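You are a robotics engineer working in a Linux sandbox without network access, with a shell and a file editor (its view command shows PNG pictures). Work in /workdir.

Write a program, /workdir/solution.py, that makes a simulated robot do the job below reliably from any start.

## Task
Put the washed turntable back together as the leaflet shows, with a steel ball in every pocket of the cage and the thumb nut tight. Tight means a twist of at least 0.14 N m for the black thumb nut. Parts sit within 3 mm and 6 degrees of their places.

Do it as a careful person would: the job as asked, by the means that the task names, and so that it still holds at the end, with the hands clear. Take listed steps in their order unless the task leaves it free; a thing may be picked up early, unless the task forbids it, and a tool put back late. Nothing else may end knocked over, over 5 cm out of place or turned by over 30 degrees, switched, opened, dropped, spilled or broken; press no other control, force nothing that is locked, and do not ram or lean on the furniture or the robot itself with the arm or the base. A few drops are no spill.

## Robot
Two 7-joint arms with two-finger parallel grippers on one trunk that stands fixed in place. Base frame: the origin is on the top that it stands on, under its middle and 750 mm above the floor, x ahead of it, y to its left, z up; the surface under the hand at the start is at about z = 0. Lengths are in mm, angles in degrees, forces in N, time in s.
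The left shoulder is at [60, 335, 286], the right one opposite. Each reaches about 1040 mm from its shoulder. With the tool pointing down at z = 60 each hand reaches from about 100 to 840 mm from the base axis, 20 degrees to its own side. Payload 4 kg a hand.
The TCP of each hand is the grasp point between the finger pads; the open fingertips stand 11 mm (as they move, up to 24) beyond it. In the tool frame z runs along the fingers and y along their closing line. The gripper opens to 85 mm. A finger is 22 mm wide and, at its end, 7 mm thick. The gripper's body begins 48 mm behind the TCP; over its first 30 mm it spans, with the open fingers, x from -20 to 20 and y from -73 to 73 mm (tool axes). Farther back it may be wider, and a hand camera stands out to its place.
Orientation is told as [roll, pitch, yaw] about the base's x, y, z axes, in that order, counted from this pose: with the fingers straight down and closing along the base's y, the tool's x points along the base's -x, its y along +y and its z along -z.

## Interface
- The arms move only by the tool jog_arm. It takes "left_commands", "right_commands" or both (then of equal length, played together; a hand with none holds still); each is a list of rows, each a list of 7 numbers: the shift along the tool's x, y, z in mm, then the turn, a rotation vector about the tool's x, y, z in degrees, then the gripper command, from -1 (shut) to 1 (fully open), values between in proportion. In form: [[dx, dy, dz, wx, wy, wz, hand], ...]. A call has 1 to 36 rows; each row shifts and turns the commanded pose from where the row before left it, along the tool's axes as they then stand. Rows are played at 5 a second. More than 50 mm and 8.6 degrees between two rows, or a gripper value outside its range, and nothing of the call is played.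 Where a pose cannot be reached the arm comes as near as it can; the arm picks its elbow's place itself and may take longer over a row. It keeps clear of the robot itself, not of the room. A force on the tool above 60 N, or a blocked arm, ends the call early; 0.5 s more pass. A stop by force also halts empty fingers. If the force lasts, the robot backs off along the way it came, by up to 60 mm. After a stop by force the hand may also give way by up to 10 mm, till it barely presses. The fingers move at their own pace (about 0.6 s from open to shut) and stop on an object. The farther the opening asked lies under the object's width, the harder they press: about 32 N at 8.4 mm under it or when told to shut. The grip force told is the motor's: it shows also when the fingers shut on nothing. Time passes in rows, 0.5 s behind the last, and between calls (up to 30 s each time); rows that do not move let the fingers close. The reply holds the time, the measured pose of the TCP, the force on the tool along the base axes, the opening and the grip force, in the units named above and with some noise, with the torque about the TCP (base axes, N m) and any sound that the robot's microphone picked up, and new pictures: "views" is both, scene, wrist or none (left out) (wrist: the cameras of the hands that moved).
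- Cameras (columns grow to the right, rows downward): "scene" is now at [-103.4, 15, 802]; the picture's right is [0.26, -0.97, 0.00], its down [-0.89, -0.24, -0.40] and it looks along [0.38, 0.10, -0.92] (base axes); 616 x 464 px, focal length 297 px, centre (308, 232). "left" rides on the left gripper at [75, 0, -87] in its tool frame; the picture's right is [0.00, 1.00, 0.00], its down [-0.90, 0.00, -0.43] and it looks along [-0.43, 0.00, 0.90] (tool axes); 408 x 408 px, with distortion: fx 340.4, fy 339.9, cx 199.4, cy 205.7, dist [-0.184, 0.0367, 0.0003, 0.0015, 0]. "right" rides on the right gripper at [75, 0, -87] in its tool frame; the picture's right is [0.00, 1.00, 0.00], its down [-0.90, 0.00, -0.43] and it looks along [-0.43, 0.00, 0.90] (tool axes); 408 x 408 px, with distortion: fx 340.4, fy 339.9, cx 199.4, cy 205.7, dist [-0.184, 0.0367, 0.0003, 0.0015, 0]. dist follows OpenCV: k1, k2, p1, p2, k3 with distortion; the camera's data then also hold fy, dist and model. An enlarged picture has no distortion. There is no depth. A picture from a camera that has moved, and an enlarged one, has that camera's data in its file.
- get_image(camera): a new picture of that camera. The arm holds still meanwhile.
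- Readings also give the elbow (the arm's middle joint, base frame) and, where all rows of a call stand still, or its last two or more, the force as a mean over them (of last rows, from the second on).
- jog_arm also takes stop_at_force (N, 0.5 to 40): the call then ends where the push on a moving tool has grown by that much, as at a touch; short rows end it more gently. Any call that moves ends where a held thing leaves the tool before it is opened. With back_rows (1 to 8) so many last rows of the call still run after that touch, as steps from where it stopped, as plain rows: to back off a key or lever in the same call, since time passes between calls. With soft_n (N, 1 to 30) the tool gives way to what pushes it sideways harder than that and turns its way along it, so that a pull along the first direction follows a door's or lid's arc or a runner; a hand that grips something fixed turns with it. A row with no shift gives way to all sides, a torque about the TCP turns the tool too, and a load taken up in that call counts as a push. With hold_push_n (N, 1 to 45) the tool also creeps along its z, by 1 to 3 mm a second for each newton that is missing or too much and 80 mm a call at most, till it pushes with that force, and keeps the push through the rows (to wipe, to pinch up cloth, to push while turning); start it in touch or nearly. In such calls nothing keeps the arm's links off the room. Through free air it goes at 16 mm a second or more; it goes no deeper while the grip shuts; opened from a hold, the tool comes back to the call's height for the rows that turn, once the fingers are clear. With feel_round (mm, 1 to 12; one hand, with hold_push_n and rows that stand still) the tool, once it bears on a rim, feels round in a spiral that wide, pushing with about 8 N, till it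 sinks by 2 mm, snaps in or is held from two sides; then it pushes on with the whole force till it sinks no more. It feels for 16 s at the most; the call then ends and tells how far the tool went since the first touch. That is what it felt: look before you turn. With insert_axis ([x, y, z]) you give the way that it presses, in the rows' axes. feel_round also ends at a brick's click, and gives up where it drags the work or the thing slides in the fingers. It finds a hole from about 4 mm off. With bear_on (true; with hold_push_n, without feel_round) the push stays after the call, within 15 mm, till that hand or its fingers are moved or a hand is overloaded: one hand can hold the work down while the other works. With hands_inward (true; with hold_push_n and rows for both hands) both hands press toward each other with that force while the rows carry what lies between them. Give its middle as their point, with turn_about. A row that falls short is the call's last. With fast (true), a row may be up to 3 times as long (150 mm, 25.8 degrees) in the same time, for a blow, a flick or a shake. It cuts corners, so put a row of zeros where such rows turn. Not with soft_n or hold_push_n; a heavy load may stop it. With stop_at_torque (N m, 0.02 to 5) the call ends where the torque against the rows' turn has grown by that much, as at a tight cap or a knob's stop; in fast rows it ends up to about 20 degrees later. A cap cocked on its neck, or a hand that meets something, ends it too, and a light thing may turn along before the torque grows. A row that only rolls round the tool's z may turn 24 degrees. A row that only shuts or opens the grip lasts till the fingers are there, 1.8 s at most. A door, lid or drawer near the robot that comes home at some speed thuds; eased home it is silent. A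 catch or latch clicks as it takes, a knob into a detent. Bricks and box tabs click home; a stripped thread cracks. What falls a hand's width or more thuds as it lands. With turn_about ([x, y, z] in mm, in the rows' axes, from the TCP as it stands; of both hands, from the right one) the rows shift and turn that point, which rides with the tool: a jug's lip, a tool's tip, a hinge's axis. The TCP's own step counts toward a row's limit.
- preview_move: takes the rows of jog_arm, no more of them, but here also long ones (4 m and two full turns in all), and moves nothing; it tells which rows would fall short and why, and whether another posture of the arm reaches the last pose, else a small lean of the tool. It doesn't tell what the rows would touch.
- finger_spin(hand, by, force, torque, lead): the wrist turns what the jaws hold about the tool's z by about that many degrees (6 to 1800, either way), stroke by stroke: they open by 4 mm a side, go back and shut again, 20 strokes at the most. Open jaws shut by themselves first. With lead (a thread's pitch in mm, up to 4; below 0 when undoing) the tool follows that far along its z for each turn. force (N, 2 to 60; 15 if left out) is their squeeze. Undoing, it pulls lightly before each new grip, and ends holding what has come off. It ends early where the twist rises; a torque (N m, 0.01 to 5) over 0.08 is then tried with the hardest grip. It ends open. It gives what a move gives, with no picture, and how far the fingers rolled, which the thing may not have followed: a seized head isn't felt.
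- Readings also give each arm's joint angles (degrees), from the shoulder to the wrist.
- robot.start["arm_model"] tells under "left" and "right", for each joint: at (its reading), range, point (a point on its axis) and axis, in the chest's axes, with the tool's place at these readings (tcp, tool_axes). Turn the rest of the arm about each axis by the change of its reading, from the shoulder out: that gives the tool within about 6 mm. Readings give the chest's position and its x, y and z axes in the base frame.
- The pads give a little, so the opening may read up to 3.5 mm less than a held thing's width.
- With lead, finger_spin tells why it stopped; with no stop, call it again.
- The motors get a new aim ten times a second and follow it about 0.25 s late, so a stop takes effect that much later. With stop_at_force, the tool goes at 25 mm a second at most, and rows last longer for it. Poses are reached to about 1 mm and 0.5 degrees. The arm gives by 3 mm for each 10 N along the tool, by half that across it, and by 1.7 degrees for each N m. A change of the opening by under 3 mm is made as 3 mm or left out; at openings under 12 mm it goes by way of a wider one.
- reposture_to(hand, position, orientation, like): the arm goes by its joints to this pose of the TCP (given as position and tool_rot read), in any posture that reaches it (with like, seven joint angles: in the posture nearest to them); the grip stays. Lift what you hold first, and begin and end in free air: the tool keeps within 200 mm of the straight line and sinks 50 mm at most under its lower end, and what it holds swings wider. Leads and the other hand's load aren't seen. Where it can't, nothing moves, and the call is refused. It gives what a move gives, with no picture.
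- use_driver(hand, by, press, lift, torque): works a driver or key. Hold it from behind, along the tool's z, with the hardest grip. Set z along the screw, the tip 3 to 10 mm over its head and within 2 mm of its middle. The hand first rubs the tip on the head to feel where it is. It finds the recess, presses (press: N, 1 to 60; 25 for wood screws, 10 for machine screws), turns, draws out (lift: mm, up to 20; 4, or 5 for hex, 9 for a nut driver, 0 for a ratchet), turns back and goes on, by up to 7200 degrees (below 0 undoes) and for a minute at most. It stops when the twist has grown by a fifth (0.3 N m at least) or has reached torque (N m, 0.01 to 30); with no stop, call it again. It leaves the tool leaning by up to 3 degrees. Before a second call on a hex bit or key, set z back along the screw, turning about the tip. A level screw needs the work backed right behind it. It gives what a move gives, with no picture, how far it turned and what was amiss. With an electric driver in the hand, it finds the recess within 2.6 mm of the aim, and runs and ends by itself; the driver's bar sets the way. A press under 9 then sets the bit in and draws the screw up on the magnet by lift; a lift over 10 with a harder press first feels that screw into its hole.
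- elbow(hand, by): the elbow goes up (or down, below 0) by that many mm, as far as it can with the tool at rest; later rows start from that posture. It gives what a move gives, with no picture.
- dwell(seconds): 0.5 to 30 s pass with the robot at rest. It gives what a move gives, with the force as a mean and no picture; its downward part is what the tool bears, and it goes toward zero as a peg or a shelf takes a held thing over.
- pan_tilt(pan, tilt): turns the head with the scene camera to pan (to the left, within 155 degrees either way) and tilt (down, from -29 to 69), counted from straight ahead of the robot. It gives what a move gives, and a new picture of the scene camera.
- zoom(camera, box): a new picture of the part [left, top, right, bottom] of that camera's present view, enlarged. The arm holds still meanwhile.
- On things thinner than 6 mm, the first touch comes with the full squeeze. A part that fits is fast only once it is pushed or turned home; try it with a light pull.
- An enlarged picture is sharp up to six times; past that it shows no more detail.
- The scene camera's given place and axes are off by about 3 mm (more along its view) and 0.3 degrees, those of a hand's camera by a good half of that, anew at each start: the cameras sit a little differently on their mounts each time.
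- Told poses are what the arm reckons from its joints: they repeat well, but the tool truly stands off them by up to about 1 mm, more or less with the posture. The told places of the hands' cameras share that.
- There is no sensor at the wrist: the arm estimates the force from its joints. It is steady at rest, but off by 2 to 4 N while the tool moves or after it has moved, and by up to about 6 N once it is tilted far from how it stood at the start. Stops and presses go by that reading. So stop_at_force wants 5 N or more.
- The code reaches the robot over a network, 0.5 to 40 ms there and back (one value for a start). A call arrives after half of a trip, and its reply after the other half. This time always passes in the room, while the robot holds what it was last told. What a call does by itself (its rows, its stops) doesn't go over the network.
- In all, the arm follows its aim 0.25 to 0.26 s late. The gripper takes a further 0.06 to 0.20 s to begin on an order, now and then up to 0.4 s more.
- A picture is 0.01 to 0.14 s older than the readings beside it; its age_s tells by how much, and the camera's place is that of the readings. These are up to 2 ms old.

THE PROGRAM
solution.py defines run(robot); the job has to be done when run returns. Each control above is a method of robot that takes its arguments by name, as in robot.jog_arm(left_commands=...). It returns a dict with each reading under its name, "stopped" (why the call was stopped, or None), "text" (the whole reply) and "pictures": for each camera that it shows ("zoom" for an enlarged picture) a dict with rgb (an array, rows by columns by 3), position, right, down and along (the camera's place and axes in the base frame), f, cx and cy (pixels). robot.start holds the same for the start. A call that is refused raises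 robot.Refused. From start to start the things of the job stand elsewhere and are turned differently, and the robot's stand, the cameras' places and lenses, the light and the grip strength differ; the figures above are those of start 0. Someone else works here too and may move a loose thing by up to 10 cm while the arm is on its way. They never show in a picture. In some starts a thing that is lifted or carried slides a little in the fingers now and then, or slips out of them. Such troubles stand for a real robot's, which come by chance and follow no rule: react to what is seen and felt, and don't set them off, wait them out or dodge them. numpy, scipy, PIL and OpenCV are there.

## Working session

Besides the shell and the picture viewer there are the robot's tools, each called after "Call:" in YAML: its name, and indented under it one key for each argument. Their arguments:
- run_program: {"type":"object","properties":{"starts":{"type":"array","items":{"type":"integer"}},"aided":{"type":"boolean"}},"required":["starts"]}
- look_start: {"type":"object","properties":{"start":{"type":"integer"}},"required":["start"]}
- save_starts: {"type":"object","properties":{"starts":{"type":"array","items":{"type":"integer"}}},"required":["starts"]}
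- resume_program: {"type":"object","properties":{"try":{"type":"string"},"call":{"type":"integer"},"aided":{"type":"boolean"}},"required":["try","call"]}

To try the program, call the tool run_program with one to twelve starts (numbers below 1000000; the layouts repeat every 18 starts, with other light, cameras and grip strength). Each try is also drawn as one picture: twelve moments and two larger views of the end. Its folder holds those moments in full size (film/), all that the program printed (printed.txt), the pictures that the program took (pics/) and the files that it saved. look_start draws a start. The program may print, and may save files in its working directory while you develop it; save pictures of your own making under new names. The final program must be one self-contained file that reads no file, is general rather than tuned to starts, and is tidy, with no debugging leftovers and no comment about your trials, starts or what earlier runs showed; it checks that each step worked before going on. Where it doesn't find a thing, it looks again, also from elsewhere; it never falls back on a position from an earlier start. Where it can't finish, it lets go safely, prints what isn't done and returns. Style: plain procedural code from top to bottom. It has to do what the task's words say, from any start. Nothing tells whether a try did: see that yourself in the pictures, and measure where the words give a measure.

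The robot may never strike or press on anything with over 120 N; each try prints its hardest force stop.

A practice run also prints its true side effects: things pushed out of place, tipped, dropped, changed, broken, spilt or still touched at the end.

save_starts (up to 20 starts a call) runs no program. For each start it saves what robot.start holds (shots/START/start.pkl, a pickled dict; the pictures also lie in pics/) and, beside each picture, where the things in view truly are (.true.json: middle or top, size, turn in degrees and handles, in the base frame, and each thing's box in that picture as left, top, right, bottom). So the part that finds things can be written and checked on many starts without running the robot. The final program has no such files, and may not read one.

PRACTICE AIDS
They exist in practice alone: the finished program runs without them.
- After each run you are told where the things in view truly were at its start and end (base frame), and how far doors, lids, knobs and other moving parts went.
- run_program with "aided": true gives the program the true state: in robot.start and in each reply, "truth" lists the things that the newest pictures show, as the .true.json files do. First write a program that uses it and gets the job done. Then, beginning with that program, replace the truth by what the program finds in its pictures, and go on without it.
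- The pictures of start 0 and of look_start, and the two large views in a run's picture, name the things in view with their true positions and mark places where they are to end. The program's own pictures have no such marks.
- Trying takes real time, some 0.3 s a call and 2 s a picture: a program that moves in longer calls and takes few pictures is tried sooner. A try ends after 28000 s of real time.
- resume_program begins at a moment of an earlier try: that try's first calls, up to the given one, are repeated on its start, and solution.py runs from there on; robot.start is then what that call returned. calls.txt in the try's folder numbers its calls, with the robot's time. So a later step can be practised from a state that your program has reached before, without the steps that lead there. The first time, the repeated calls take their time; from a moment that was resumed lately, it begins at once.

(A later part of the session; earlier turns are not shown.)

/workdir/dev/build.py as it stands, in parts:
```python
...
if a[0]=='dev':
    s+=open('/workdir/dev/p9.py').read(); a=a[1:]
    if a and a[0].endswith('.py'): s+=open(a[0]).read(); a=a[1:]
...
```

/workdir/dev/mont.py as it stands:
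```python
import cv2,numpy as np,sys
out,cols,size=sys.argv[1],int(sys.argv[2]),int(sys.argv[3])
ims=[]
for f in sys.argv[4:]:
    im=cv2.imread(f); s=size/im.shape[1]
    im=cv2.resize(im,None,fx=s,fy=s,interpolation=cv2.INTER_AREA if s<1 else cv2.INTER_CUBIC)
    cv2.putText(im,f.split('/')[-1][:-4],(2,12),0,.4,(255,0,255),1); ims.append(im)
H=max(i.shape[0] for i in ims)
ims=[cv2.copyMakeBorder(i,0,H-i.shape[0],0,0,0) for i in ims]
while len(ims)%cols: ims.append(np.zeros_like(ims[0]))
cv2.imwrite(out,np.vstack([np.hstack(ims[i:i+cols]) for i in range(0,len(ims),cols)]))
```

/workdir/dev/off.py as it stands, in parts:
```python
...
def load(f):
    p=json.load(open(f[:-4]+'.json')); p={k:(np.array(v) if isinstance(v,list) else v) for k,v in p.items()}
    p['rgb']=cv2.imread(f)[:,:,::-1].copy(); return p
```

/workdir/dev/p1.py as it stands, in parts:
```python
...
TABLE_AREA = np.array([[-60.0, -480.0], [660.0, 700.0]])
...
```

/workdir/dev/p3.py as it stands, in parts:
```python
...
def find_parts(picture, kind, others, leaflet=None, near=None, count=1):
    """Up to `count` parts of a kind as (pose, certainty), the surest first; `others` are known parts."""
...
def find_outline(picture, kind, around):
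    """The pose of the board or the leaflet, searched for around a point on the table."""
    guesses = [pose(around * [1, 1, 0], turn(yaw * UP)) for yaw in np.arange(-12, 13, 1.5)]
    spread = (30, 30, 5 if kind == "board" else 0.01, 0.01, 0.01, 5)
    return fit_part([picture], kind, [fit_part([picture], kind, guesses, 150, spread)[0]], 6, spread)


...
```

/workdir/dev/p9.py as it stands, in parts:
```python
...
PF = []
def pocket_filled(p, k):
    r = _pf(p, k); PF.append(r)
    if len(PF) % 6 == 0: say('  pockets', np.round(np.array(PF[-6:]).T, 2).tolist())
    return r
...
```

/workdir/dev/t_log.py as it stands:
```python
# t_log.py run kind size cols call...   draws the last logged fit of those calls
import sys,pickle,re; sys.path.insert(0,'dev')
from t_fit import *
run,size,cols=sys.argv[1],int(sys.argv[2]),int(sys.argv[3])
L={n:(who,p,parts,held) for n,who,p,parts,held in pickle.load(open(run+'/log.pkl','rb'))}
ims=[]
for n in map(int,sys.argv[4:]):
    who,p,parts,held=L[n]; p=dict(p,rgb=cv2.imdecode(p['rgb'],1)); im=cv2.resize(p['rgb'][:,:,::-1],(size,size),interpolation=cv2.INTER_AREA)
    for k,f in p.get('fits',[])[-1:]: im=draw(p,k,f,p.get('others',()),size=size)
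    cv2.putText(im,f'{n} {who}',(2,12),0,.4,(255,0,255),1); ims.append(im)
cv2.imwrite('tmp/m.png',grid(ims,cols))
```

Call:
run_program:
  starts: [0,1,2,3,4,5]

```text
start 0: the program ran to its end; ended at 687 s after 475 calls; force stops 0; side effects: none; picture: runs/019_start0/film.png
truly, at the start (base frame, mm): turntable foot middle [356.0, 44.0, 54.0], turned -90.0 degrees; yellow ball cage middle [415.0, 243.0, 17.0], turned -109.0 degrees; steel ball middle [466.0, 47.0, 18.0], turned -172.0 degrees; steel ball middle [489.0, -235.0, 18.0], turned 29.0 degrees; turntable hub middle [440.0, -138.0, 22.0], turned -71.0 degrees; brass collar middle [52.0, -116.0, 4.0], turned -177.0 degrees; white turntable plate middle [426.0, 429.0, 37.0], turned -95.0 degrees; black thumb nut middle [325.0, -283.0, 17.0], turned -138.0 degrees; turntable leaflet middle [620.0, 30.0, 133.0], turned -90.0 degrees; turntable ware board middle [356.0, 44.0, 6.0], turned -90.0 degrees
truly, at the end (base frame, mm): turntable foot middle [356.0, 44.0, 54.0], turned -90.0 degrees; yellow ball cage middle [356.0, 44.0, 43.0], turned -115.0 degrees; steel ball middle [375.0, 18.0, 44.0], turned 163.0 degrees; turntable hub middle [356.0, 44.0, 64.0], turned -68.0 degrees; white turntable plate middle [357.0, 44.0, 85.0], turned -61.0 degrees
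twist 0.33666666666666667 ['hub', 'collar', 'nut', 'plate']

start 1: the program ran to its end; ended at 335 s after 308 calls; force stops 0; side effects: tt ball5 is still touched; picture: runs/019_start1/film.png
truly, at the start (base frame, mm): turntable foot middle [356.0, 144.0, 54.0], turned -90.0 degrees; yellow ball cage middle [243.0, 342.0, 17.0], turned 178.0 degrees; steel ball middle [289.0, -189.0, 18.0], turned 5.0 degrees; steel ball middle [483.0, -131.0, 18.0], turned 127.0 degrees; steel ball middle [432.0, -94.0, 18.0], turned -165.0 degrees; steel ball middle [324.0, -181.0, 18.0], turned -60.0 degrees; turntable hub middle [427.0, -3.0, 22.0], turned -111.0 degrees; brass collar middle [138.0, 69.0, 4.0], turned 128.0 degrees; white turntable plate middle [443.0, 501.0, 37.0], turned 12.0 degrees; black thumb nut middle [541.0, -124.0, 7.0], turned -50.0 degrees; turntable ware board middle [356.0, 144.0, 6.0], turned -90.0 degrees; turntable leaflet middle [620.0, 130.0, 133.0], turned -90.0 degrees
truly, at the end (base frame, mm): turntable foot middle [356.0, 144.0, 54.0], turned -90.0 degrees; yellow ball cage middle [356.0, 145.0, 43.0], turned -177.0 degrees; steel ball middle [324.0, 143.0, 44.0], turned 41.0 degrees; steel ball middle [339.0, 172.0, 44.0], turned 105.0 degrees; steel ball middle [388.0, 147.0, 44.0], turned 176.0 degrees; steel ball middle [371.0, 173.0, 44.0], turned 124.0 degrees; steel ball middle [331.0, -381.0, 365.0], turned -60.0 degrees; turntable hub middle [427.0, -3.0, 22.0], turned -111.0 degrees; brass collar middle [138.0, 69.0, 4.0], turned 128.0 degrees; white turntable plate middle [443.0, 501.0, 37.0], turned 12.0 degrees; black thumb nut middle [541.0, -124.0, 7.0], turned -50.0 degrees
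Setback: the ball is not in its place
Setback: the fingers met something over the pocket
Setback: the fingers met something over the pocket
Setback: the fingers met something over the pocket
twist 0.0 []

start 2: the program did not end by itself; ended at 8 s after 17 calls; force stops 0; side effects: none; picture: runs/019_start2/film.png
truly, at the start (base frame, mm): turntable foot middle [393.0, 167.0, 54.0], turned 167.0 degrees; yellow ball cage middle [168.0, 230.0, 14.0], turned -177.0 degrees; steel ball middle [357.0, -207.0, 18.0], turned 132.0 degrees; steel ball middle [503.0, -149.0, 18.0], turned -40.0 degrees; steel ball middle [245.0, 147.0, 18.0], turned 127.0 degrees; steel ball middle [472.0, -186.0, 18.0], turned -115.0 degrees; turntable hub middle [412.0, -32.0, 22.0], turned -80.0 degrees; brass collar middle [255.0, -128.0, 14.0], turned 45.0 degrees; white turntable plate middle [368.0, 408.0, 37.0], turned 21.0 degrees; black thumb nut middle [158.0, -37.0, 7.0], turned -79.0 degrees; turntable ware board middle [356.0, 144.0, 6.0], turned -90.0 degrees; turntable leaflet middle [620.0, 130.0, 133.0], turned -90.0 degrees
truly, at the end (base frame, mm): turntable foot middle [393.0, 167.0, 54.0], turned 167.0 degrees; yellow ball cage middle [168.0, 230.0, 14.0], turned -177.0 degrees; steel ball middle [357.0, -207.0, 18.0], turned 132.0 degrees; steel ball middle [503.0, -149.0, 18.0], turned -40.0 degrees; steel ball middle [472.0, -186.0, 18.0], turned -115.0 degrees; turntable hub middle [412.0, -32.0, 22.0], turned -80.0 degrees; brass collar middle [255.0, -128.0, 14.0], turned 45.0 degrees; white turntable plate middle [368.0, 408.0, 37.0], turned 21.0 degrees; black thumb nut middle [158.0, -37.0, 7.0], turned -79.0 degrees

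start 3: the program ran to its end; ended at 26 s after 56 calls; force stops 0; side effects: none; picture: runs/019_start3/film.png
truly, at the start (base frame, mm): turntable foot middle [356.0, 144.0, 54.0], turned -90.0 degrees; yellow ball cage middle [192.0, 345.0, 17.0], turned -85.0 degrees; steel ball middle [469.0, 272.0, 18.0], turned 41.0 degrees; steel ball middle [426.0, 310.0, 18.0], turned 28.0 degrees; steel ball middle [154.0, -125.0, 8.0], turned 167.0 degrees; steel ball middle [422.0, -171.0, 18.0], turned -145.0 degrees; turntable hub middle [315.0, -23.0, 24.0], turned 120.0 degrees; brass collar middle [283.0, -132.0, 14.0], turned -123.0 degrees; white turntable plate middle [464.0, 498.0, 37.0], turned -67.0 degrees; black thumb nut middle [257.0, -193.0, 17.0], turned -30.0 degrees; turntable leaflet middle [620.0, 130.0, 133.0], turned -90.0 degrees; turntable ware board middle [356.0, 144.0, 6.0], turned -90.0 degrees
truly, at the end (base frame, mm): turntable foot middle [356.0, 144.0, 54.0], turned -90.0 degrees; yellow ball cage middle [192.0, 345.0, 17.0], turned -85.0 degrees; steel ball middle [469.0, 272.0, 18.0], turned 41.0 degrees; steel ball middle [334.0, -159.0, 18.0], turned 20.0 degrees; steel ball middle [426.0, 310.0, 18.0], turned 28.0 degrees; steel ball middle [154.0, -125.0, 8.0], turned 167.0 degrees; steel ball middle [422.0, -171.0, 18.0], turned -145.0 degrees; turntable hub middle [315.0, -23.0, 24.0], turned 120.0 degrees; brass collar middle [283.0, -132.0, 14.0], turned -123.0 degrees; white turntable plate middle [464.0, 498.0, 37.0], turned -67.0 degrees; black thumb nut middle [257.0, -193.0, 17.0], turned -30.0 degrees
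Setback: the board is not in sight
Setback: the board is not in sight
Setback: the board is not in sight
Setback: the board is not in sight
twist 0.0 []

start 4: the program ran to its end; ended at 356 s after 341 calls; force stops 0; side effects: none; picture: runs/019_start4/film.png
truly, at the start (base frame, mm): turntable foot middle [356.0, 144.0, 54.0], turned -90.0 degrees; yellow ball cage middle [179.0, 287.0, 15.0], turned -68.0 degrees; steel ball middle [378.0, 295.0, 18.0], turned -155.0 degrees; steel ball middle [333.0, -156.0, 18.0], turned -38.0 degrees; steel ball middle [502.0, -161.0, 18.0], turned 68.0 degrees; steel ball middle [205.0, 35.0, 18.0], turned 13.0 degrees; steel ball middle [326.0, -57.0, 18.0], turned -70.0 degrees; steel ball middle [265.0, -196.0, 18.0], turned 110.0 degrees; turntable hub middle [442.0, -50.0, 22.0], turned 9.0 degrees; brass collar middle [200.0, -13.0, 14.0], turned -40.0 degrees; white turntable plate middle [370.0, 458.0, 37.0], turned -53.0 degrees; black thumb nut middle [190.0, -148.0, 14.0], turned -94.0 degrees; turntable leaflet middle [620.0, 130.0, 133.0], turned -90.0 degrees; turntable ware board middle [356.0, 144.0, 6.0], turned -90.0 degrees
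truly, at the end (base frame, mm): turntable foot middle [356.0, 144.0, 54.0], turned -90.0 degrees; yellow ball cage middle [356.0, 144.0, 43.0], turned 73.0 degrees; steel ball middle [378.0, 121.0, 44.0], turned -67.0 degrees; turntable hub middle [356.0, 144.0, 64.0], turned 14.0 degrees; brass collar middle [200.0, -13.0, 14.0], turned -40.0 degrees; white turntable plate middle [370.0, 458.0, 37.0], turned -53.0 degrees; black thumb nut middle [190.0, -148.0, 14.0], turned -94.0 degrees
Setback: no hand can get there
Setback: no hand can get there
Setback: no hand can get there
Setback: no hand can get there
twist 0.0 ['hub']

start 5: the program ran to its end; ended at 636 s after 482 calls; force stops 0; side effects: none; picture: runs/019_start5/film.png
truly, at the start (base frame, mm): turntable foot middle [356.0, 144.0, 54.0], turned -90.0 degrees; yellow ball cage middle [281.0, 314.0, 17.0], turned -90.0 degrees; steel ball middle [498.0, -140.0, 18.0], turned 37.0 degrees; steel ball middle [161.0, -143.0, 8.0], turned 138.0 degrees; steel ball middle [467.0, -205.0, 18.0], turned -55.0 degrees; steel ball middle [452.0, -10.0, 18.0], turned 104.0 degrees; turntable hub middle [371.0, -208.0, 22.0], turned 29.0 degrees; brass collar middle [402.0, 18.0, 14.0], turned -144.0 degrees; white turntable plate middle [455.0, 495.0, 37.0], turned -88.0 degrees; black thumb nut middle [177.0, -9.0, 7.0], turned -87.0 degrees; turntable leaflet middle [623.0, 77.0, 133.0], turned -90.0 degrees; turntable ware board middle [356.0, 144.0, 6.0], turned -90.0 degrees
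truly, at the end (base frame, mm): turntable foot middle [356.0, 144.0, 54.0], turned -90.0 degrees; yellow ball cage middle [356.0, 144.0, 43.0], turned -86.0 degrees; steel ball middle [358.0, 113.0, 44.0], turned -33.0 degrees; steel ball middle [385.0, 131.0, 44.0], turned 125.0 degrees; turntable hub middle [356.0, 144.0, 64.0], turned 33.0 degrees; brass collar middle [356.0, 144.0, 80.0], turned -140.0 degrees; white turntable plate middle [448.0, 401.0, 37.0], turned -70.0 degrees; black thumb nut middle [356.0, 144.0, 92.0], turned -127.0 degrees
Setback: the right arm was stopped: stopped in row 9 (right hand): the held thing left the tool; the commanded pose is now the measured one
Setback: the plate is not in the fingers
Setback: the right hand finds no way to its aim
Setback: the right hand finds no way to its aim
twist 0.3016666666666667 ['hub', 'collar', 'nut']
```

```bash
cd /workdir; cat runs/019_start2/printed.txt | tail -20; grep -E "pockets|twist|height_on|SETBACK|STOP|sound|calibrate " runs/019_start0/trace.txt | cut -c1-250; tail -22 runs/019_start0/trace.txt | cut -c1-230
```

```text
[20 30s]   fit calibrate foot [356.3  44.1   9.5] t0.2 s0.98 moved [ 2.5  0.5 -0.5]
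[23 33s]   fit calibrate foot [355.9  43.8   9.4] t0.2 s0.99 moved [ 2.   0.2 -0.6]
[26 36s]   fit calibrate foot [355.4  44.    9.5] t0.0 s0.99 moved [ 1.5  0.4 -0.5]
[29 39s]   fit calibrate foot [355.6  44.6   9.3] t0.1 s0.99 moved [ 1.7  1.  -0.7]
[29 39s] calibrate left [-0.36, -0.48, -0.59, -0.04, 0.03, 0.01] foot [355.8  44.2  10. ]
[34 51s]   fit calibrate foot [355.1  46.3   8.4] t0.1 s0.98 moved [-0.8  2.1 -1.6]
[37 54s]   fit calibrate foot [353.   43.4   8.6] t0.3 s0.98 moved [-2.9 -0.8 -1.4]
[40 57s]   fit calibrate foot [355.2  40.5   8.6] t0.0 s0.98 moved [-0.6 -3.6 -1.4]
[43 60s]   fit calibrate foot [358.7  41.9   8.6] t0.1 s0.99 moved [ 2.9 -2.2 -1.4]
[43 60s] calibrate right [2.52, 1.34, -1.47, -0.03, 0.05, -0.12] foot [356.   43.4  10. ]
[75 97s]   pockets [[-0.0, -0.0, 0.009999999776482582, -0.0, -0.009999999776482582, 0.0], [0.09000000357627869, 0.09000000357627869, 0.07999999821186066, 0.0, 0.009999999776482582, 0.07999999821186066], [0.05000000074505806, 0.05000000074505806, 0.01
[108 130s]   pockets [[0.1899999976158142, 0.0, -0.019999999552965164, -0.029999999329447746, -0.009999999776482582, -0.0], [0.14000000059604645, 0.10999999940395355, 0.10000000149011612, 0.12999999523162842, 0.12999999523162842, 0.11999999731779099]
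[145 167s]   pockets [[0.27000001072883606, 0.41999998688697815, 0.019999999552965164, -0.019999999552965164, -0.029999999329447746, -0.0], [0.10999999940395355, 0.10000000149011612, 0.10999999940395355, 0.07999999821186066, 0.09000000357627869, 0.09
[181 198s]   pockets [[0.38999998569488525, 0.6700000166893005, 0.5099999904632568, -0.009999999776482582, -0.029999999329447746, -0.029999999329447746], [0.10000000149011612, 0.09000000357627869, 0.07999999821186066, 0.10999999940395355, 0.090000003
[183 200s]     reposture_to STOP  []
[220 239s]   pockets [[0.6200000047683716, 0.30000001192092896, 0.75, 0.6600000262260437, -0.009999999776482582, -0.0], [0.12999999523162842, 0.12999999523162842, 0.11999999731779099, 0.12999999523162842, 0.12999999523162842, 0.11999999731779099], [0
[255 276s]   pockets [[0.5699999928474426, 0.2800000011920929, 0.6200000047683716, 0.6000000238418579, 0.36000001430511475, -0.0], [0.10000000149011612, 0.10999999940395355, 0.09000000357627869, 0.10999999940395355, 0.10999999940395355, 0.10000000149
[257 278s]     reposture_to STOP  []
[288 311s]   pockets [[0.5899999737739563, 0.28999999165534973, 0.7799999713897705, 0.6700000166893005, 0.3400000035762787, 0.5299999713897705], [0.10000000149011612, 0.12999999523162842, 0.12999999523162842, 0.12999999523162842, 0.12999999523162842,
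[323 341s]   fit height_on_spindle hub [356.1  43.2  51.2] t0.4 s0.87 moved [-0.2 -0.2 -0.8]
[323 341s] height_on_spindle hub 41.15667633550596
[362 382s]   fit height_on_spindle collar [355.5  44.3  76.1] t0.3 s0.94 moved [-0.3 -0.1  0.1]
[362 382s] height_on_spindle collar 66.0574237791062
[394 411s]   fit height_on_spindle nut [355.9  43.5  91.6] t0.5 s0.87 moved [-0.   0.1  7. ]
[394 411s] height_on_spindle nut 81.5774073886391
[407 421s]     finger_spin STOP fingers rolled: 980.0 strokes: 6 []
[408 486s]     finger_spin STOP fingers rolled: 900.0 strokes: 6 []
[409 557s]     finger_spin STOP fingers rolled: 270.0 strokes: 4 stopped: the twist at the wrist rose to the torque asked for []
[415 598s]   fit height_on_spindle nut [356.   43.6  84.5] t0.5 s0.90 moved [ 0.1  0.1 -0.1]
[415 598s] height_on_spindle nut 74.54345770757435
[429 615s] twist_of_roll 0.01
[439 626s] twist_of_roll 0.35
[418 602s]   fit measure_foot foot [356.   43.2   9.9] t0.0 s0.97 moved [ 0.1 -0.3 -0.1]
[419 603s] settle err [-0.4  0.4  0.1]
[420 604s] feel_to left 0.1 err [ 1.  -0.   0.1] right [357.0, 43.2, 110.8] [0.2, 0.0, -80.1] F[-0.8, -0.2, 1.7] T[0.12, -0.03, 0.02] gap 41.6/0.1 J[41, 36, -16, 96, 12, 49, 38]
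[420 604s] over_nut ok
[429 615s] twist_of_roll 0.01
[439 626s] twist_of_roll 0.35
[441 628s] next_step CHECKPOINT 441 next_step()
[442 628s] choose right [391.7 357.6  60.6] [ 67.1 -31.3   0.  -25. ]
[445 633s]   fit pick_plate plate [426.1 427.7   9.7] t0.3 s0.99 moved [ 1.2 -1.1 -0.3]
[446 638s] feel_to left -0.3 err [ 0.8  0.1 -0.3] right [370.5, 306.8, 60.0] [73.9, 0.1, -24.9] F[-1.0, 1.3, -2.1] T[0.44, -0.11, -0.04] gap 36.4/0.1 J[76, 67, 18, 110, 1, -69, 73]
[450 641s] settle err [0.5 0.1 0.1]
[451 645s] feel_to left -0.3 err [ 0.7 -0.  -0.1] right [393.6, 356.5, 60.2] [74.0, 0.1, -24.9] F[-0.2, 1.2, -2.4] T[0.45, -0.25, 0.0] gap 36.4/0.0 J[75, 68, 18, 99, 2, -60, 72]
[453 649s] pick_plate CHECKPOINT 453 pick_plate()
[454 649s] choose right [369.1 -31.8 107. ] [88.6 15.6  0.  10. ]
[459 660s]   fit measure_foot foot [355.5  43.5  10.1] t0.0 s0.97 moved [-0.5  0.2  0.1]
[461 662s]   fit watch_plate plate [352.6  47.6 112.3] t0.3 s0.82 moved [-2.3  3.6 -0.3]
[464 664s] settle err [ 0.6 -0.   0. ]
[465 664s]   fit watch_plate plate [356.7  43.6 105.2] t1.6 s0.92 moved [ 0.7  0.4 -0.4]
[467 666s] settle err [-0.1 -0.4 -0.4]
[468 671s] feel_to left 1.4 err [0.7 0.3 1.4] right [370.0, -36.2, 106.8] [91.0, -1.3, 10.2] F[-0.1, 1.0, -2.9] T[0.12, -0.04, 0.17] gap 9.9/31.7 J[0, 72, 2, 114, 101, -92, 98]
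[471 675s]   fit watch_plate plate [356.2  43.8  57.8] t1.3 s0.99 moved [ 0.8  0.4 -0.2]
[471 675s] next_step CHECKPOINT 471 next_step()
```

View /workdir/runs/019_start0/film.png

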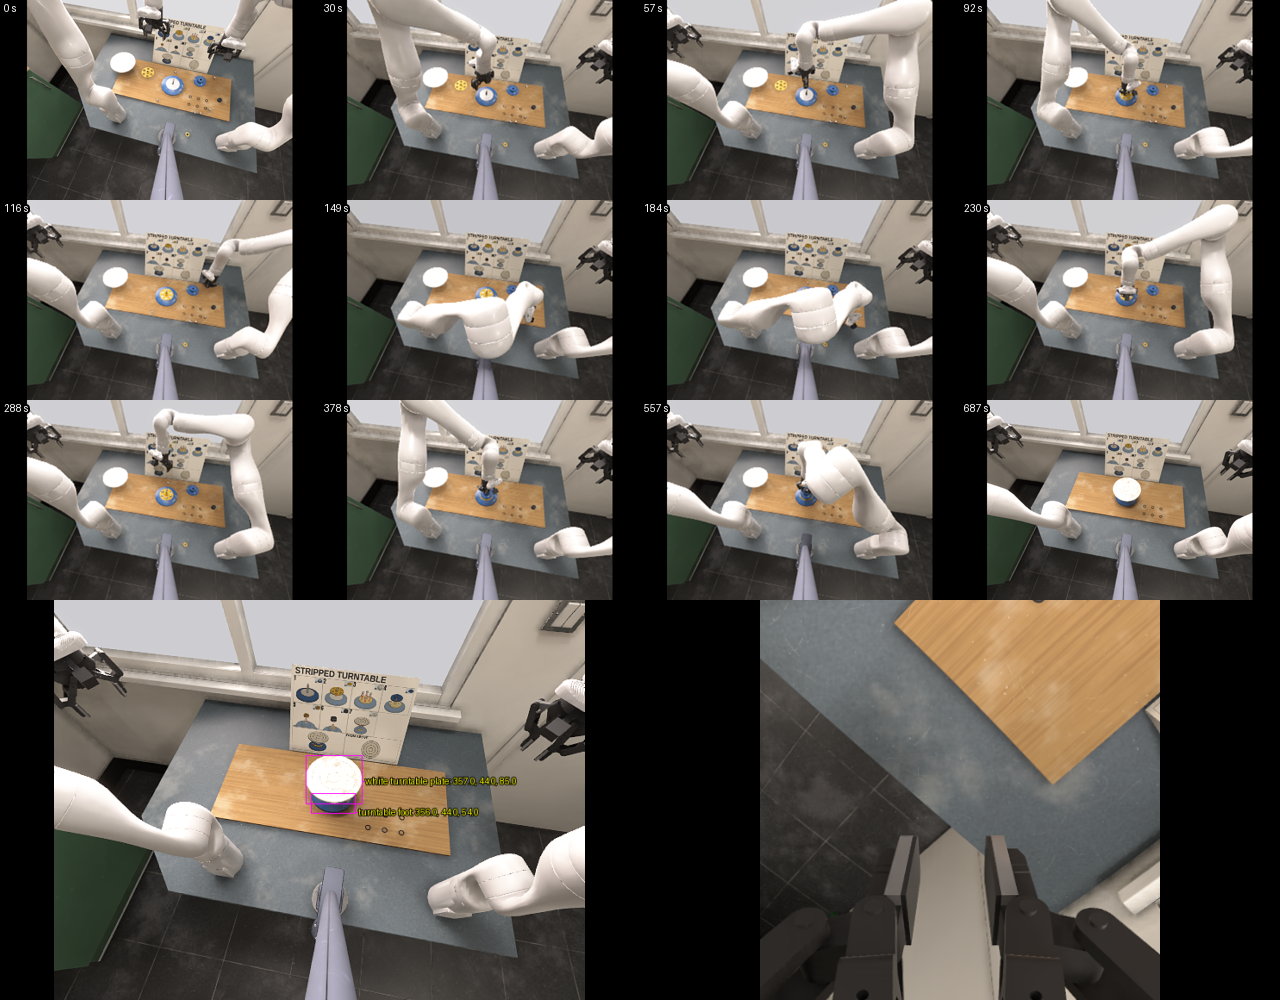

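```bash
cd /workdir && ls -la runs/019_start2 runs/019_start2/pics | head -40; cat runs/019_start2/calls.txt | cut -c1-160; cat runs/019_start2/trace.txt; nproc; free -g
```

```text
runs/019_start2:
total 1044
drwxr-xr-x  4 agent agent   4096 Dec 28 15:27 .
drwxr-xr-x 41 agent agent   4096 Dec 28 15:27 ..
-rw-r--r--  1 agent agent    255 Jan  1  1970 calls.txt
drwxr-xr-x  2 agent agent   4096 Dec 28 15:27 film
-rw-r--r--  1 agent agent 982253 Jan  1  1970 film.png
drwxr-xr-x  2 agent agent   4096 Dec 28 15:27 pics
-rw-r--r--  1 agent agent      0 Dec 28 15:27 printed.txt
-rw-r--r--  1 agent agent  64833 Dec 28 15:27 solution.py
-rw-r--r--  1 agent agent      0 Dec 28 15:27 trace.txt

runs/019_start2/pics:
total 5280
drwxr-xr-x 2 agent agent   4096 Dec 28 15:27 .
drwxr-xr-x 4 agent agent   4096 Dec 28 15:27 ..
-rw-r--r-- 1 agent agent    267 Jan  1  1970 000_left.json
-rw-r--r-- 1 agent agent 261509 Jan  1  1970 000_left.png
-rw-r--r-- 1 agent agent    267 Jan  1  1970 000_right.json
-rw-r--r-- 1 agent agent 247043 Jan  1  1970 000_right.png
-rw-r--r-- 1 agent agent    195 Jan  1  1970 000_scene.json
-rw-r--r-- 1 agent agent 428320 Jan  1  1970 000_scene.png
-rw-r--r-- 1 agent agent    194 Jan  1  1970 006_scene.json
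-rw-r--r-- 1 agent agent 403632 Jan  1  1970 006_scene.png
-rw-r--r-- 1 agent agent    196 Jan  1  1970 007_zoom.json
-rw-r--r-- 1 agent agent 315010 Jan  1  1970 007_zoom.png
-rw-r--r-- 1 agent agent    194 Jan  1  1970 008_zoom.json
-rw-r--r-- 1 agent agent 311546 Jan  1  1970 008_zoom.png
-rw-r--r-- 1 agent agent    196 Jan  1  1970 009_zoom.json
-rw-r--r-- 1 agent agent 308200 Jan  1  1970 009_zoom.png
-rw-r--r-- 1 agent agent    194 Jan  1  1970 010_zoom.json
-rw-r--r-- 1 agent agent 356714 Jan  1  1970 010_zoom.png
-rw-r--r-- 1 agent agent    192 Jan  1  1970 011_zoom.json
-rw-r--r-- 1 agent agent 343103 Jan  1  1970 011_zoom.png
-rw-r--r-- 1 agent agent    195 Jan  1  1970 012_zoom.json
-rw-r--r-- 1 agent agent 303121 Jan  1  1970 012_zoom.png
-rw-r--r-- 1 agent agent    194 Jan  1  1970 013_zoom.json
-rw-r--r-- 1 agent agent 382652 Jan  1  1970 013_zoom.png
-rw-r--r-- 1 agent agent    193 Jan  1  1970 014_zoom.json
-rw-r--r-- 1 agent agent 360975 Jan  1  1970 014_zoom.png
1 0.1 s preview_move
2 3.2 s jog_arm
3 3.2 s preview_move
4 6.7 s jog_arm
5 7.9 s pan_tilt
6 7.9 s zoom
7 8.0 s zoom
8 8.0 s zoom
9 8.1 s zoom
10 8.1 s zoom
11 8.2 s zoom
12 8.2 s zoom
13 8.3 s zoom
14 8.3 s zoom
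15 8.4 s zoom
16 8.4 s zoom
17 8.5 s zoom
2
               total        used        free      shared  buff/cache   available
Mem:               3           0           3           0           0           3
Swap:              0           0           0
```

```bash
cd /workdir && python3 - <<'EOF'
import re
s=open('dev/p9.py').read()
s=s.replace("np.round(np.array(PF[-6:]).T, 2).tolist()","np.round(np.array(PF[-6:], float).T, 2).tolist()")
open('dev/p9.py','w').write(s)
EOF
for s in 1 4 5; do echo == $s; grep pockets runs/019_start$s/trace.txt | python3 -c "
import sys,re
for l in sys.stdin:
    h,t=l.split('pockets'); print(h,[round(x,2) for x in eval(t)[0]])"; done; grep -n "" runs/019_start1/trace.txt | sed -n '75,140p' | cut -c1-210
```

```text
== 1
[77 98s]    [-0.0, -0.01, -0.0, -0.03, 0.01, -0.02]
[111 129s]    [0.25, -0.01, -0.01, 0.02, 0.02, -0.0]
[147 159s]    [0.42, 0.66, 0.02, -0.0, -0.04, -0.0]
[183 198s]    [0.54, 0.37, 0.4, -0.0, 0.0, 0.04]
[219 237s]    [0.22, 0.15, 0.29, 0.49, 0.01, -0.0]
== 4
[70 96s]    [-0.01, 0.01, -0.0, -0.05, -0.0, -0.02]
[104 127s]    [0.36, -0.0, -0.04, -0.05, 0.0, -0.01]
[140 166s]    [0.39, 0.62, 0.0, 0.02, 0.01, 0.01]
[173 203s]    [0.48, 0.74, 0.66, 0.0, -0.03, -0.03]
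[207 231s]    [0.42, 0.79, 0.53, 0.6, -0.0, -0.01]
[239 261s]    [0.59, 0.77, 0.82, 0.54, 0.23, -0.02]
[278 299s]    [0.43, 0.41, 0.37, 0.32, 0.6, 0.6]
== 5
[75 92s]    [0.0, -0.05, -0.05, -0.02, -0.01, -0.02]
[110 123s]    [0.47, -0.01, -0.01, -0.09, -0.02, -0.05]
[142 153s]    [0.38, 0.54, -0.07, -0.01, -0.06, -0.01]
[175 191s]    [0.45, 0.44, 0.42, -0.01, -0.04, -0.05]
[212 229s]    [0.63, 0.53, 0.55, 0.52, -0.01, -0.06]
[249 263s]    [0.42, 0.6, 0.71, 0.41, 0.45, -0.0]
[286 293s]    [0.32, 0.49, 0.49, 0.4, 0.53, 0.28]
75:[143 157s] choose right [332.9 104.4 175. ] [   0.    0.    0. -120.]
76:[146 159s]   fit measure_foot foot [355.2 143.    9.8] t0.0 s0.99 moved [-0.2 -0.4 -0.2]
77:[147 159s]   fit measure_cage cage [355.1 144.   35.8] t0.3 s0.95 moved [-0.2  1.  -0.2]
78:[147 159s]   pockets [[0.41999998688697815, 0.6600000262260437, 0.019999999552965164, -0.0, -0.03999999910593033, -0.0], [-0.05000000074505806, -0.03999999910593033, -0.05000000074505806, -0.0500000007450580
79:[147 159s] next_step CHECKPOINT 147 next_step()
80:[150 165s] choose left [ 286.  -189.1   36.3] [ 0. -0.  0. 30.]
81:[154 172s] choose left [ 287.5 -189.    36.3] [-0. -0.  0. 30.]
82:[157 175s] look_closely ball [ 289.2 -188.5    9.9] t0.0 moved [ 3.3  0.6 -0.1]
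83:[158 175s] choose left [ 289.2 -188.5   36.3] [ 0. -0.  0. 30.]
84:[163 181s] settle err [ 0.2  0.7 -0.8]
85:[164 183s] feel_to left -0.5 err [ 0.1 -0.7 -0.5] left [289.3, -189.2, 35.8] [0.3, 0.2, 30.0] F[-0.7, -1.3, 2.4] T[0.2, -0.1, 0.07] gap 28.8/0.1 J[-93, -60, -132, 78, -46, 63, 117]
86:[167 186s]   fit measure_in_hand ball [ 289.2 -188.5   27.7] t0.1 s0.82 moved [-0.1  0.3 -0.5]
87:[167 186s] measure_in_hand ball [-0.6  0.3 26.9] axis [0.2 0.3] gap 16.1
88:[167 186s] pick CHECKPOINT 167 pick('ball',)
89:[168 186s] choose left [338.1 170.5  67.8] [  0.    0.    0.  122.4]
90:[171 189s]   fit measure_in_hand ball [337.4 170.3 111.2] t0.5 s0.91 moved [ 0.4 -0.6 -0.7]
91:[171 189s] measure_in_hand ball [ 0.1  0.3 27.6] axis [0.2 0.3] gap 16.1
92:[172 189s]   fit measure_foot foot [356.4 144.1   9.8] t0.0 s0.97 moved [ 1.1  1.1 -0.2]
93:[173 189s]   fit measure_cage cage [355.9 144.6  35.1] t0.5 s0.91 moved [-0.4  0.5 -0.9]
94:[175 192s] settle err [-0.1 -0.5  0.1]
95:[176 194s] feel_to left 0.4 err [0.7 0.5 0.4] left [339.3, 172.2, 68.2] [0.2, 0.1, 123.4] F[0.4, -1.8, 2.1] T[0.2, 0.03, -0.02] gap 16.1/18.2 J[-107, -46, -109, 127, -59, 53, 92]
96:[179 196s] choose left [333.9 183.  175. ] [  0.   0.   0. 120.]
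97:[182 198s]   fit measure_foot foot [356.4 144.8   9.9] t0.0 s0.99 moved [-0.   0.7 -0.1]
98:[183 198s]   fit measure_cage cage [356.  145.2  35.2] t0.5 s0.87 moved [-0.4  0.4 -0.8]
99:[183 198s]   pockets [[0.5400000214576721, 0.3700000047683716, 0.4000000059604645, -0.0, 0.0, 0.03999999910593033], [-0.14000000059604645, -0.11999999731779099, -0.12999999523162842, -0.14000000059604645, -0
100:[183 198s] next_step CHECKPOINT 183 next_step()
101:[185 200s]     reposture_to STOP  []
102:[186 206s] choose right [205.6 243.5  36.3] [  0.  -0.   0. -45.]
103:[190 212s] choose right [205.4 243.   36.3] [  0.   0.   0. -45.]
104:[193 215s] look_closely ball [205.7 242.8  10. ] t0.0 moved [ 0.  -0.6 -0. ]
105:[194 215s] choose right [205.7 242.8  36.3] [ -0.  -0.   0. -45.]
106:[199 221s] settle err [-0.6 -0.   0.7]
107:[200 223s] feel_to left -0.2 err [-0.4 -0.7 -0.2] right [205.3, 242.1, 36.1] [-0.2, -0.3, -45.3] F[-0.8, 0.0, 0.1] T[0.01, -0.06, 0.0] gap 28.4/0.1 J[67, 56, -17, 72, 18, 55, 47]
108:[203 225s]   fit measure_in_hand ball [205.1 242.   27.7] t0.1 s0.82 moved [-0.5 -0.5 -0. ]
109:[203 225s] measure_in_hand ball [-0.2 -0.7 26.6] axis [-0.3 -0.2] gap 16.1
110:[203 225s] pick CHECKPOINT 203 pick('ball',)
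111:[204 225s] choose right [323.8 144.   67.8] [0.  0.  0.  2.5]
112:[207 228s]   fit measure_in_hand ball [323.2 143.3 113.8] t0.4 s0.81 moved [-1.1  0.   0. ]
113:[207 228s] measure_in_hand ball [ 1.  -0.6 26.6] axis [-0.3 -0.2] gap 16.1
114:[208 228s]   fit measure_foot foot [355.2 143.6   9.9] t0.0 s0.98 moved [-1.2 -1.2 -0.1]
115:[209 228s]   fit measure_cage cage [354.3 144.8  36.1] t0.1 s0.91 moved [-0.9  1.2  0.1]
116:[211 231s] settle err [-0.1  0.4  0.3]
117:[212 233s] feel_to left 0.1 err [ 0.5 -0.2  0.1] right [323.8, 143.2, 67.9] [0.0, 0.0, 1.3] F[-0.3, 0.3, -0.6] T[-0.07, -0.13, 0.02] gap 16.1/19.7 J[44, 50, -30, 84, 28, 54, 100]
118:[215 235s] choose right [400.2 143.6 175. ] [0. 0. 0. 0.]
119:[218 237s]   fit measure_foot foot [355.5 143.6   9.9] t0.0 s0.99 moved [ 0.3  0.1 -0.1]
120:[219 237s]   fit measure_cage cage [354.6 144.   36.9] t0.3 s0.88 moved [-0.9  0.4  0.9]
121:[219 237s]   pockets [[0.2199999988079071, 0.15000000596046448, 0.28999999165534973, 0.49000000953674316, 0.009999999776482582, -0.0], [-0.03999999910593033, -0.029999999329447746, -0.03999999910593033, -0.
122:[219 237s] next_step SETBACK the ball is not in its place
123:[231 244s] survey foot [355.5 143.6  10. ] plate[444.6 500.9  10. ] t0.0 hub[425.3  -4.2  10. ] t0.0 nut[ 538.9 -126.     0. ] t0.0 collar[138.9  69.9   1.5] t16.8 ball[ 321.2 -181.4   10. ] t0.0 ball[118.2
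124:[232 244s] choose right [ 321.2 -181.4   36.3] [ -0.  -0.   0. -45.]
125:[236 254s] choose right [ 323.6 -180.8   36.3] [  0.   0.   0. -45.]
126:[239 258s] look_closely ball [ 323.1 -181.3   10. ] t0.0 moved [ 2.   0.1 -0. ]
127:[240 258s] choose right [ 323.1 -181.3   36.3] [  0.   0.   0. -45.]
128:[245 263s] settle err [-0.7  0.5  1.2]
129:[246 265s] feel_to left -0.7 err [ 0.1 -0.3 -0.7] right [323.2, -181.6, 35.6] [-0.3, 0.2, -45.2] F[-1.2, -0.3, -0.1] T[0.06, 0.02, 0.05] gap 28.4/0.1 J[18, 32, -14, 132, 24, 18, 81]
130:[249 268s]   fit measure_in_hand ball [ 322.7 -182.    28.7] t0.0 s0.78 moved [-0.5 -0.7  0.3]
131:[249 268s] measure_in_hand ball [ 0.1 -0.8 25.5] axis [ 0.2 -0.3] gap 16.1
132:[249 268s] pick CHECKPOINT 249 pick('ball',)
133:[250 268s] choose right [369.7 172.2  67.8] [   0.     0.     0.  -114.9]
134:[253 272s]   fit measure_in_hand ball [368.7 171.7 114.5] t0.5 s0.92 moved [ 0.8 -0.6 -0.1]
135:[253 272s] measure_in_hand ball [-0.1  0.1 25.5] axis [ 0.2 -0.3] gap 16.1
136:[254 272s]   fit measure_foot foot [355.4 143.7  10.1] t0.0 s0.99 moved [-0.1  0.   0.1]
137:[255 272s]   fit measure_cage cage [355.1 144.5  36.3] t0.2 s0.89 moved [-0.3  0.9  0.3]
138:[258 276s] settle err [-0.2 -0.1 -0.4]
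139:[259 276s]     jog_arm STOP stopped in row 5 (right hand): FORCE []
140:[259 277s] feel_to left 9.5 err [-0.2  0.3  9.5] right [369.2, 173.6, 77.3] [0.1, 0.3, -115.8] F[0.1, -0.1, -0.4] T[-0.17, 0.16, 0.02] gap 16.1/18.7 J[58, 50, 0, 72, 0, 57, 6]
```

```bash
cd /workdir && cat dev/t_board.py | head -30; dmesg 2>/dev/null | tail -3; cat /sys/fs/cgroup/memory.events /sys/fs/cgroup/memory.max 2>/dev/null; cat > dev/t_mem.py <<'EOF'
import sys,pickle,resource,time
exec(''.join(open(f'dev/p{i}.py').read() for i in (1,2,3)))
def rss(): return resource.getrusage(resource.RUSAGE_SELF).ru_maxrss//1024
d=pickle.load(open('data/s3.pkl','rb')); print(d.keys(), rss())
whole=d['scene']; large=cv2.resize(whole['rgb'],None,fx=4,fy=4); del d
p=dict(whole,rgb=large,f=4*whole['f'],cx=4*whole['cx'],cy=4*whole['cy'])
t=time.time(); b,s=find_outline(p,'board',np.r_[TABLE_AREA.mean(0),0]); print(b[:3,3],s,rss(),time.time()-t)
t=time.time(); print(len(find_parts(p,'hub',[])),rss(),time.time()-t)
EOF
python3 dev/t_mem.py; python3 dev/t_log.py runs/019_start1 500 2 183 219
```

```text
import sys; sys.argv=sys.argv[:1]; sys.path.insert(0,'dev')
from t_find import *
ims=[]
for i in range(18):
    d=pickle.load(open(f'data/s{i}.pkl','rb')); m=mosaic(d)
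    T={t['name'].split()[-1]:np.array(t['centre']) for t in d['truth']}
    b,s=find_outline(m,'board',np.array([340,100,0.]))
    m['position']=m['position']-[0,0,b[2,3]]; b[2,3]=0
    f=find_parts(m,'foot',[])[0][0]
    l,s2=find_outline(m,'leaflet',apply(b,[200,0,0]))
    e=f[:2,3]-T['foot'][:2]
    balls=[np.array(t['centre'])[:2]-T['leaflet'][:2]+[96,0] for t in d['truth'] if t['size'][0]<100 and t['centre'][0]>465]
    print(i,np.round(f[2,3],1),np.round(b[:2,3]-T['board'][:2]-e,1),np.round(turn_of(b[:3,:3])[2],1),round(s,2),'|',np.round(l[:2,3]-T['leaflet'][:2]-e+[96,0],1),np.round(turn_of(l[:3,:3])[2],1),round(s2,2),[b.tolist() for b in balls])
    if i in(2,5,9,17): c=crop(m,apply(l,[75,0,130]),200); c['rgb']=cv2.resize(c['rgb'],None,fx=1,fy=1); ims.append(cv2.resize(draw(c,'leaflet',l,size=450),(500,450)))
cv2.imwrite('tmp/m.png',grid(ims,4))
dict_keys(['scene', 'tiles', 'truth', 'looks']) 110
[359.94848712 142.123085     3.84494589] 0.6588833349368007 773 4.06155800819397
1 773 1.231149673461914
```

View /workdir/tmp/m.png

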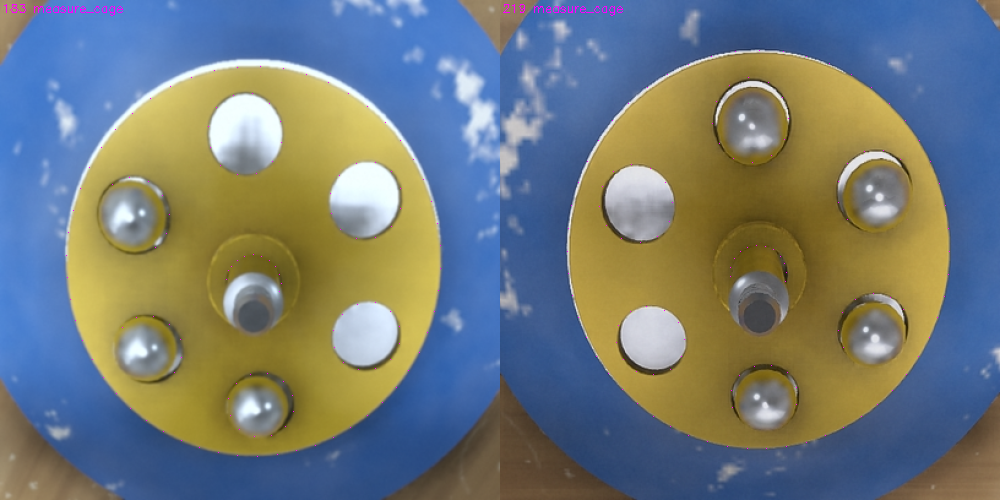

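```bash
cd /workdir && cat runs/019_start3/trace.txt | cut -c1-200 | head; ls runs/019_start3/pics | head -12; echo; tail -32 runs/019_start4/trace.txt | cut -c1-200 | uniq | awk 'NR<14 || NR>26'; echo; tail -22 runs/019_start5/trace.txt | cut -c1-260
```

```text
[17 8s] survey SETBACK the board is not in sight
[30 15s] survey SETBACK the board is not in sight
[43 20s] survey SETBACK the board is not in sight
[56 26s] survey SETBACK the board is not in sight
000_left.json
000_left.png
000_right.json
000_right.png
000_scene.json
000_scene.png
006_scene.json
006_scene.png
007_zoom.json
007_zoom.png
008_zoom.json
008_zoom.png

[289 310s] choose right [441.  -49.8  40.5] [  0.   0.   0. -45.]
[291 313s] settle err [-0.1  0.1 -0.2]
[292 315s] feel_to left 0.5 err [ 0.5 -0.6  0.5] right [441.5, -50.4, 41.0] [-0.4, -0.1, -45.0] F[0.4, -0.9, 1.5] T[0.12, 0.01, -0.08] gap 56.7/0.0 J[19, 46, -27, 99, 29, 42, 74]
[295 317s]   fit measure_in_hand hub [441.  -49.2  27.6] t0.2 s0.94 moved [ 0.1  0.2 -0.2]
[295 317s] measure_in_hand hub [ 1.   0.3 31.4] axis [-0.3 -0.3] gap 44.0
[295 317s] pick CHECKPOINT 295 pick('hub',)
[296 317s] choose right [355.8 143.3 143.4] [ -0.4  -0.    0.  -40. ]
[299 321s]   fit measure_in_hand hub [354.  143.9 111.9] t0.3 s0.89 moved [-0.   0.1 -0.1]
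[299 321s] measure_in_hand hub [ 1.1  0.3 31.5] axis [-0.3 -0.3] gap 44.0
[300 321s]   fit measure_foot foot [355.2 143.9   9.9] t0.0 s0.97 moved [ 0.1 -0.1 -0.1]
[301 322s] settle err [-0.  -0.4  0.4]
[302 327s] feel_to left -0.2 err [ 0.2 -0.2 -0.2] right [356.0, 143.0, 82.8] [-0.3, -0.1, -40.1] F[0.5, -0.3, 2.1] T[0.0, 0.12, -0.06] gap 44.0/34.1 J[42, 50, -30, 78, 27, 58, 63]
[305 330s] choose right [355.2 143.9 160. ] [  0.   0.   0. -30.]
[331 348s] pick SETBACK no hand can get there
[331 348s] next_step SETBACK no hand can get there
[341 356s] survey foot [355.4 143.8  10. ] plate[367.1 457.2  10. ] t0.0 nut[ 185.6 -152.5    3.2] t12.9 collar[206.4 -14.8   2. ] t19.8 CHECKPOINT 341 survey
[341 356s] choose SETBACK no hand can get there
[341 356s] pick SETBACK no hand can get there
[341 356s] next_step SETBACK no hand can get there

[436 604s]   fit pick_plate plate [453.2 494.7   9.6] t0.2 s0.99 moved [-0.8  0.  -0.4]
[437 609s] feel_to left 0.8 err [0.5 0.1 0.8] right [397.3, 373.7, 61.0] [74.3, 0.2, -25.2] F[0.3, 0.7, 0.6] T[-0.42, -0.02, -0.01] gap 36.5/0.0 J[86, 73, 34, 96, 1, -57, 56]
[441 612s] settle err [-0.3  0.5 -0.2]
[442 616s] feel_to left 0.5 err [-0.3 -0.4 -0.6] right [419.7, 423.1, 59.6] [73.9, -0.1, -25.2] F[1.7, -1.1, 1.2] T[-0.67, 0.13, 0.11] gap 36.5/0.1 J[83, 75, 34, 84, 2, -48, 55]
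[444 619s] pick_plate CHECKPOINT 444 pick_plate()
[445 619s] choose right [367.7  68.3 107. ] [88.6 15.6  0.  10. ]
[447 619s]     jog_arm STOP stopped in row 9 (right hand): the held thing left the tool; the commanded pose is now the measured one []
[447 622s] move SETBACK the right arm was stopped: stopped in row 9 (right hand): the held thing left the tool; the commanded pose is now the measured one
[447 622s] next_step SETBACK the right arm was stopped: stopped in row 9 (right hand): the held thing left the tool; the commanded pose is now the measured one
[448 623s] check_grip SETBACK the plate is not in the fingers
[463 630s] survey foot [354.8 144.4  10. ] plate[447.3 400.7  10. ] t0.0 CHECKPOINT 463 survey
[464 630s] choose right [402.2 336.4  60.6] [ 60.6 -42.4   0.  -35. ]
[465 630s]    preview row 22: the arm would meet the robot's body; short by 18.0 mm and 2.0 degre
[466 630s]    preview row 25: the arm would meet the robot's body; short by 24.0 mm and 5.0 degre
[466 630s] pick_plate SETBACK the right hand finds no way to its aim
[466 630s] next_step SETBACK the right hand finds no way to its aim
[479 633s] survey foot [354.8 144.4  10. ] plate[447.3 400.7  10. ] t0.0 CHECKPOINT 479 survey
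[480 633s] choose right [402.2 336.3  60.6] [ 60.6 -42.4   0.  -35. ]
[481 633s]    preview row 22: the arm would meet the robot's body; short by 18.0 mm and 2.0 degre
[482 633s]    preview row 25: the arm would meet the robot's body; short by 24.0 mm and 5.0 degre
[482 633s] pick_plate SETBACK the right hand finds no way to its aim
[482 633s] next_step SETBACK the right hand finds no way to its aim
```

```bash
cd /workdir && python3 dev/mont.py tmp/m.png 2 616 runs/019_start3/pics/006_scene.png runs/019_start3/pics/010_zoom.png; ls runs/019_start5/film
```

```text
00_0s.png
01_31s.png
02_58s.png
03_87s.png
04_114s.png
05_144s.png
06_185s.png
07_235s.png
08_293s.png
09_381s.png
10_594s.png
11_636s.png
```

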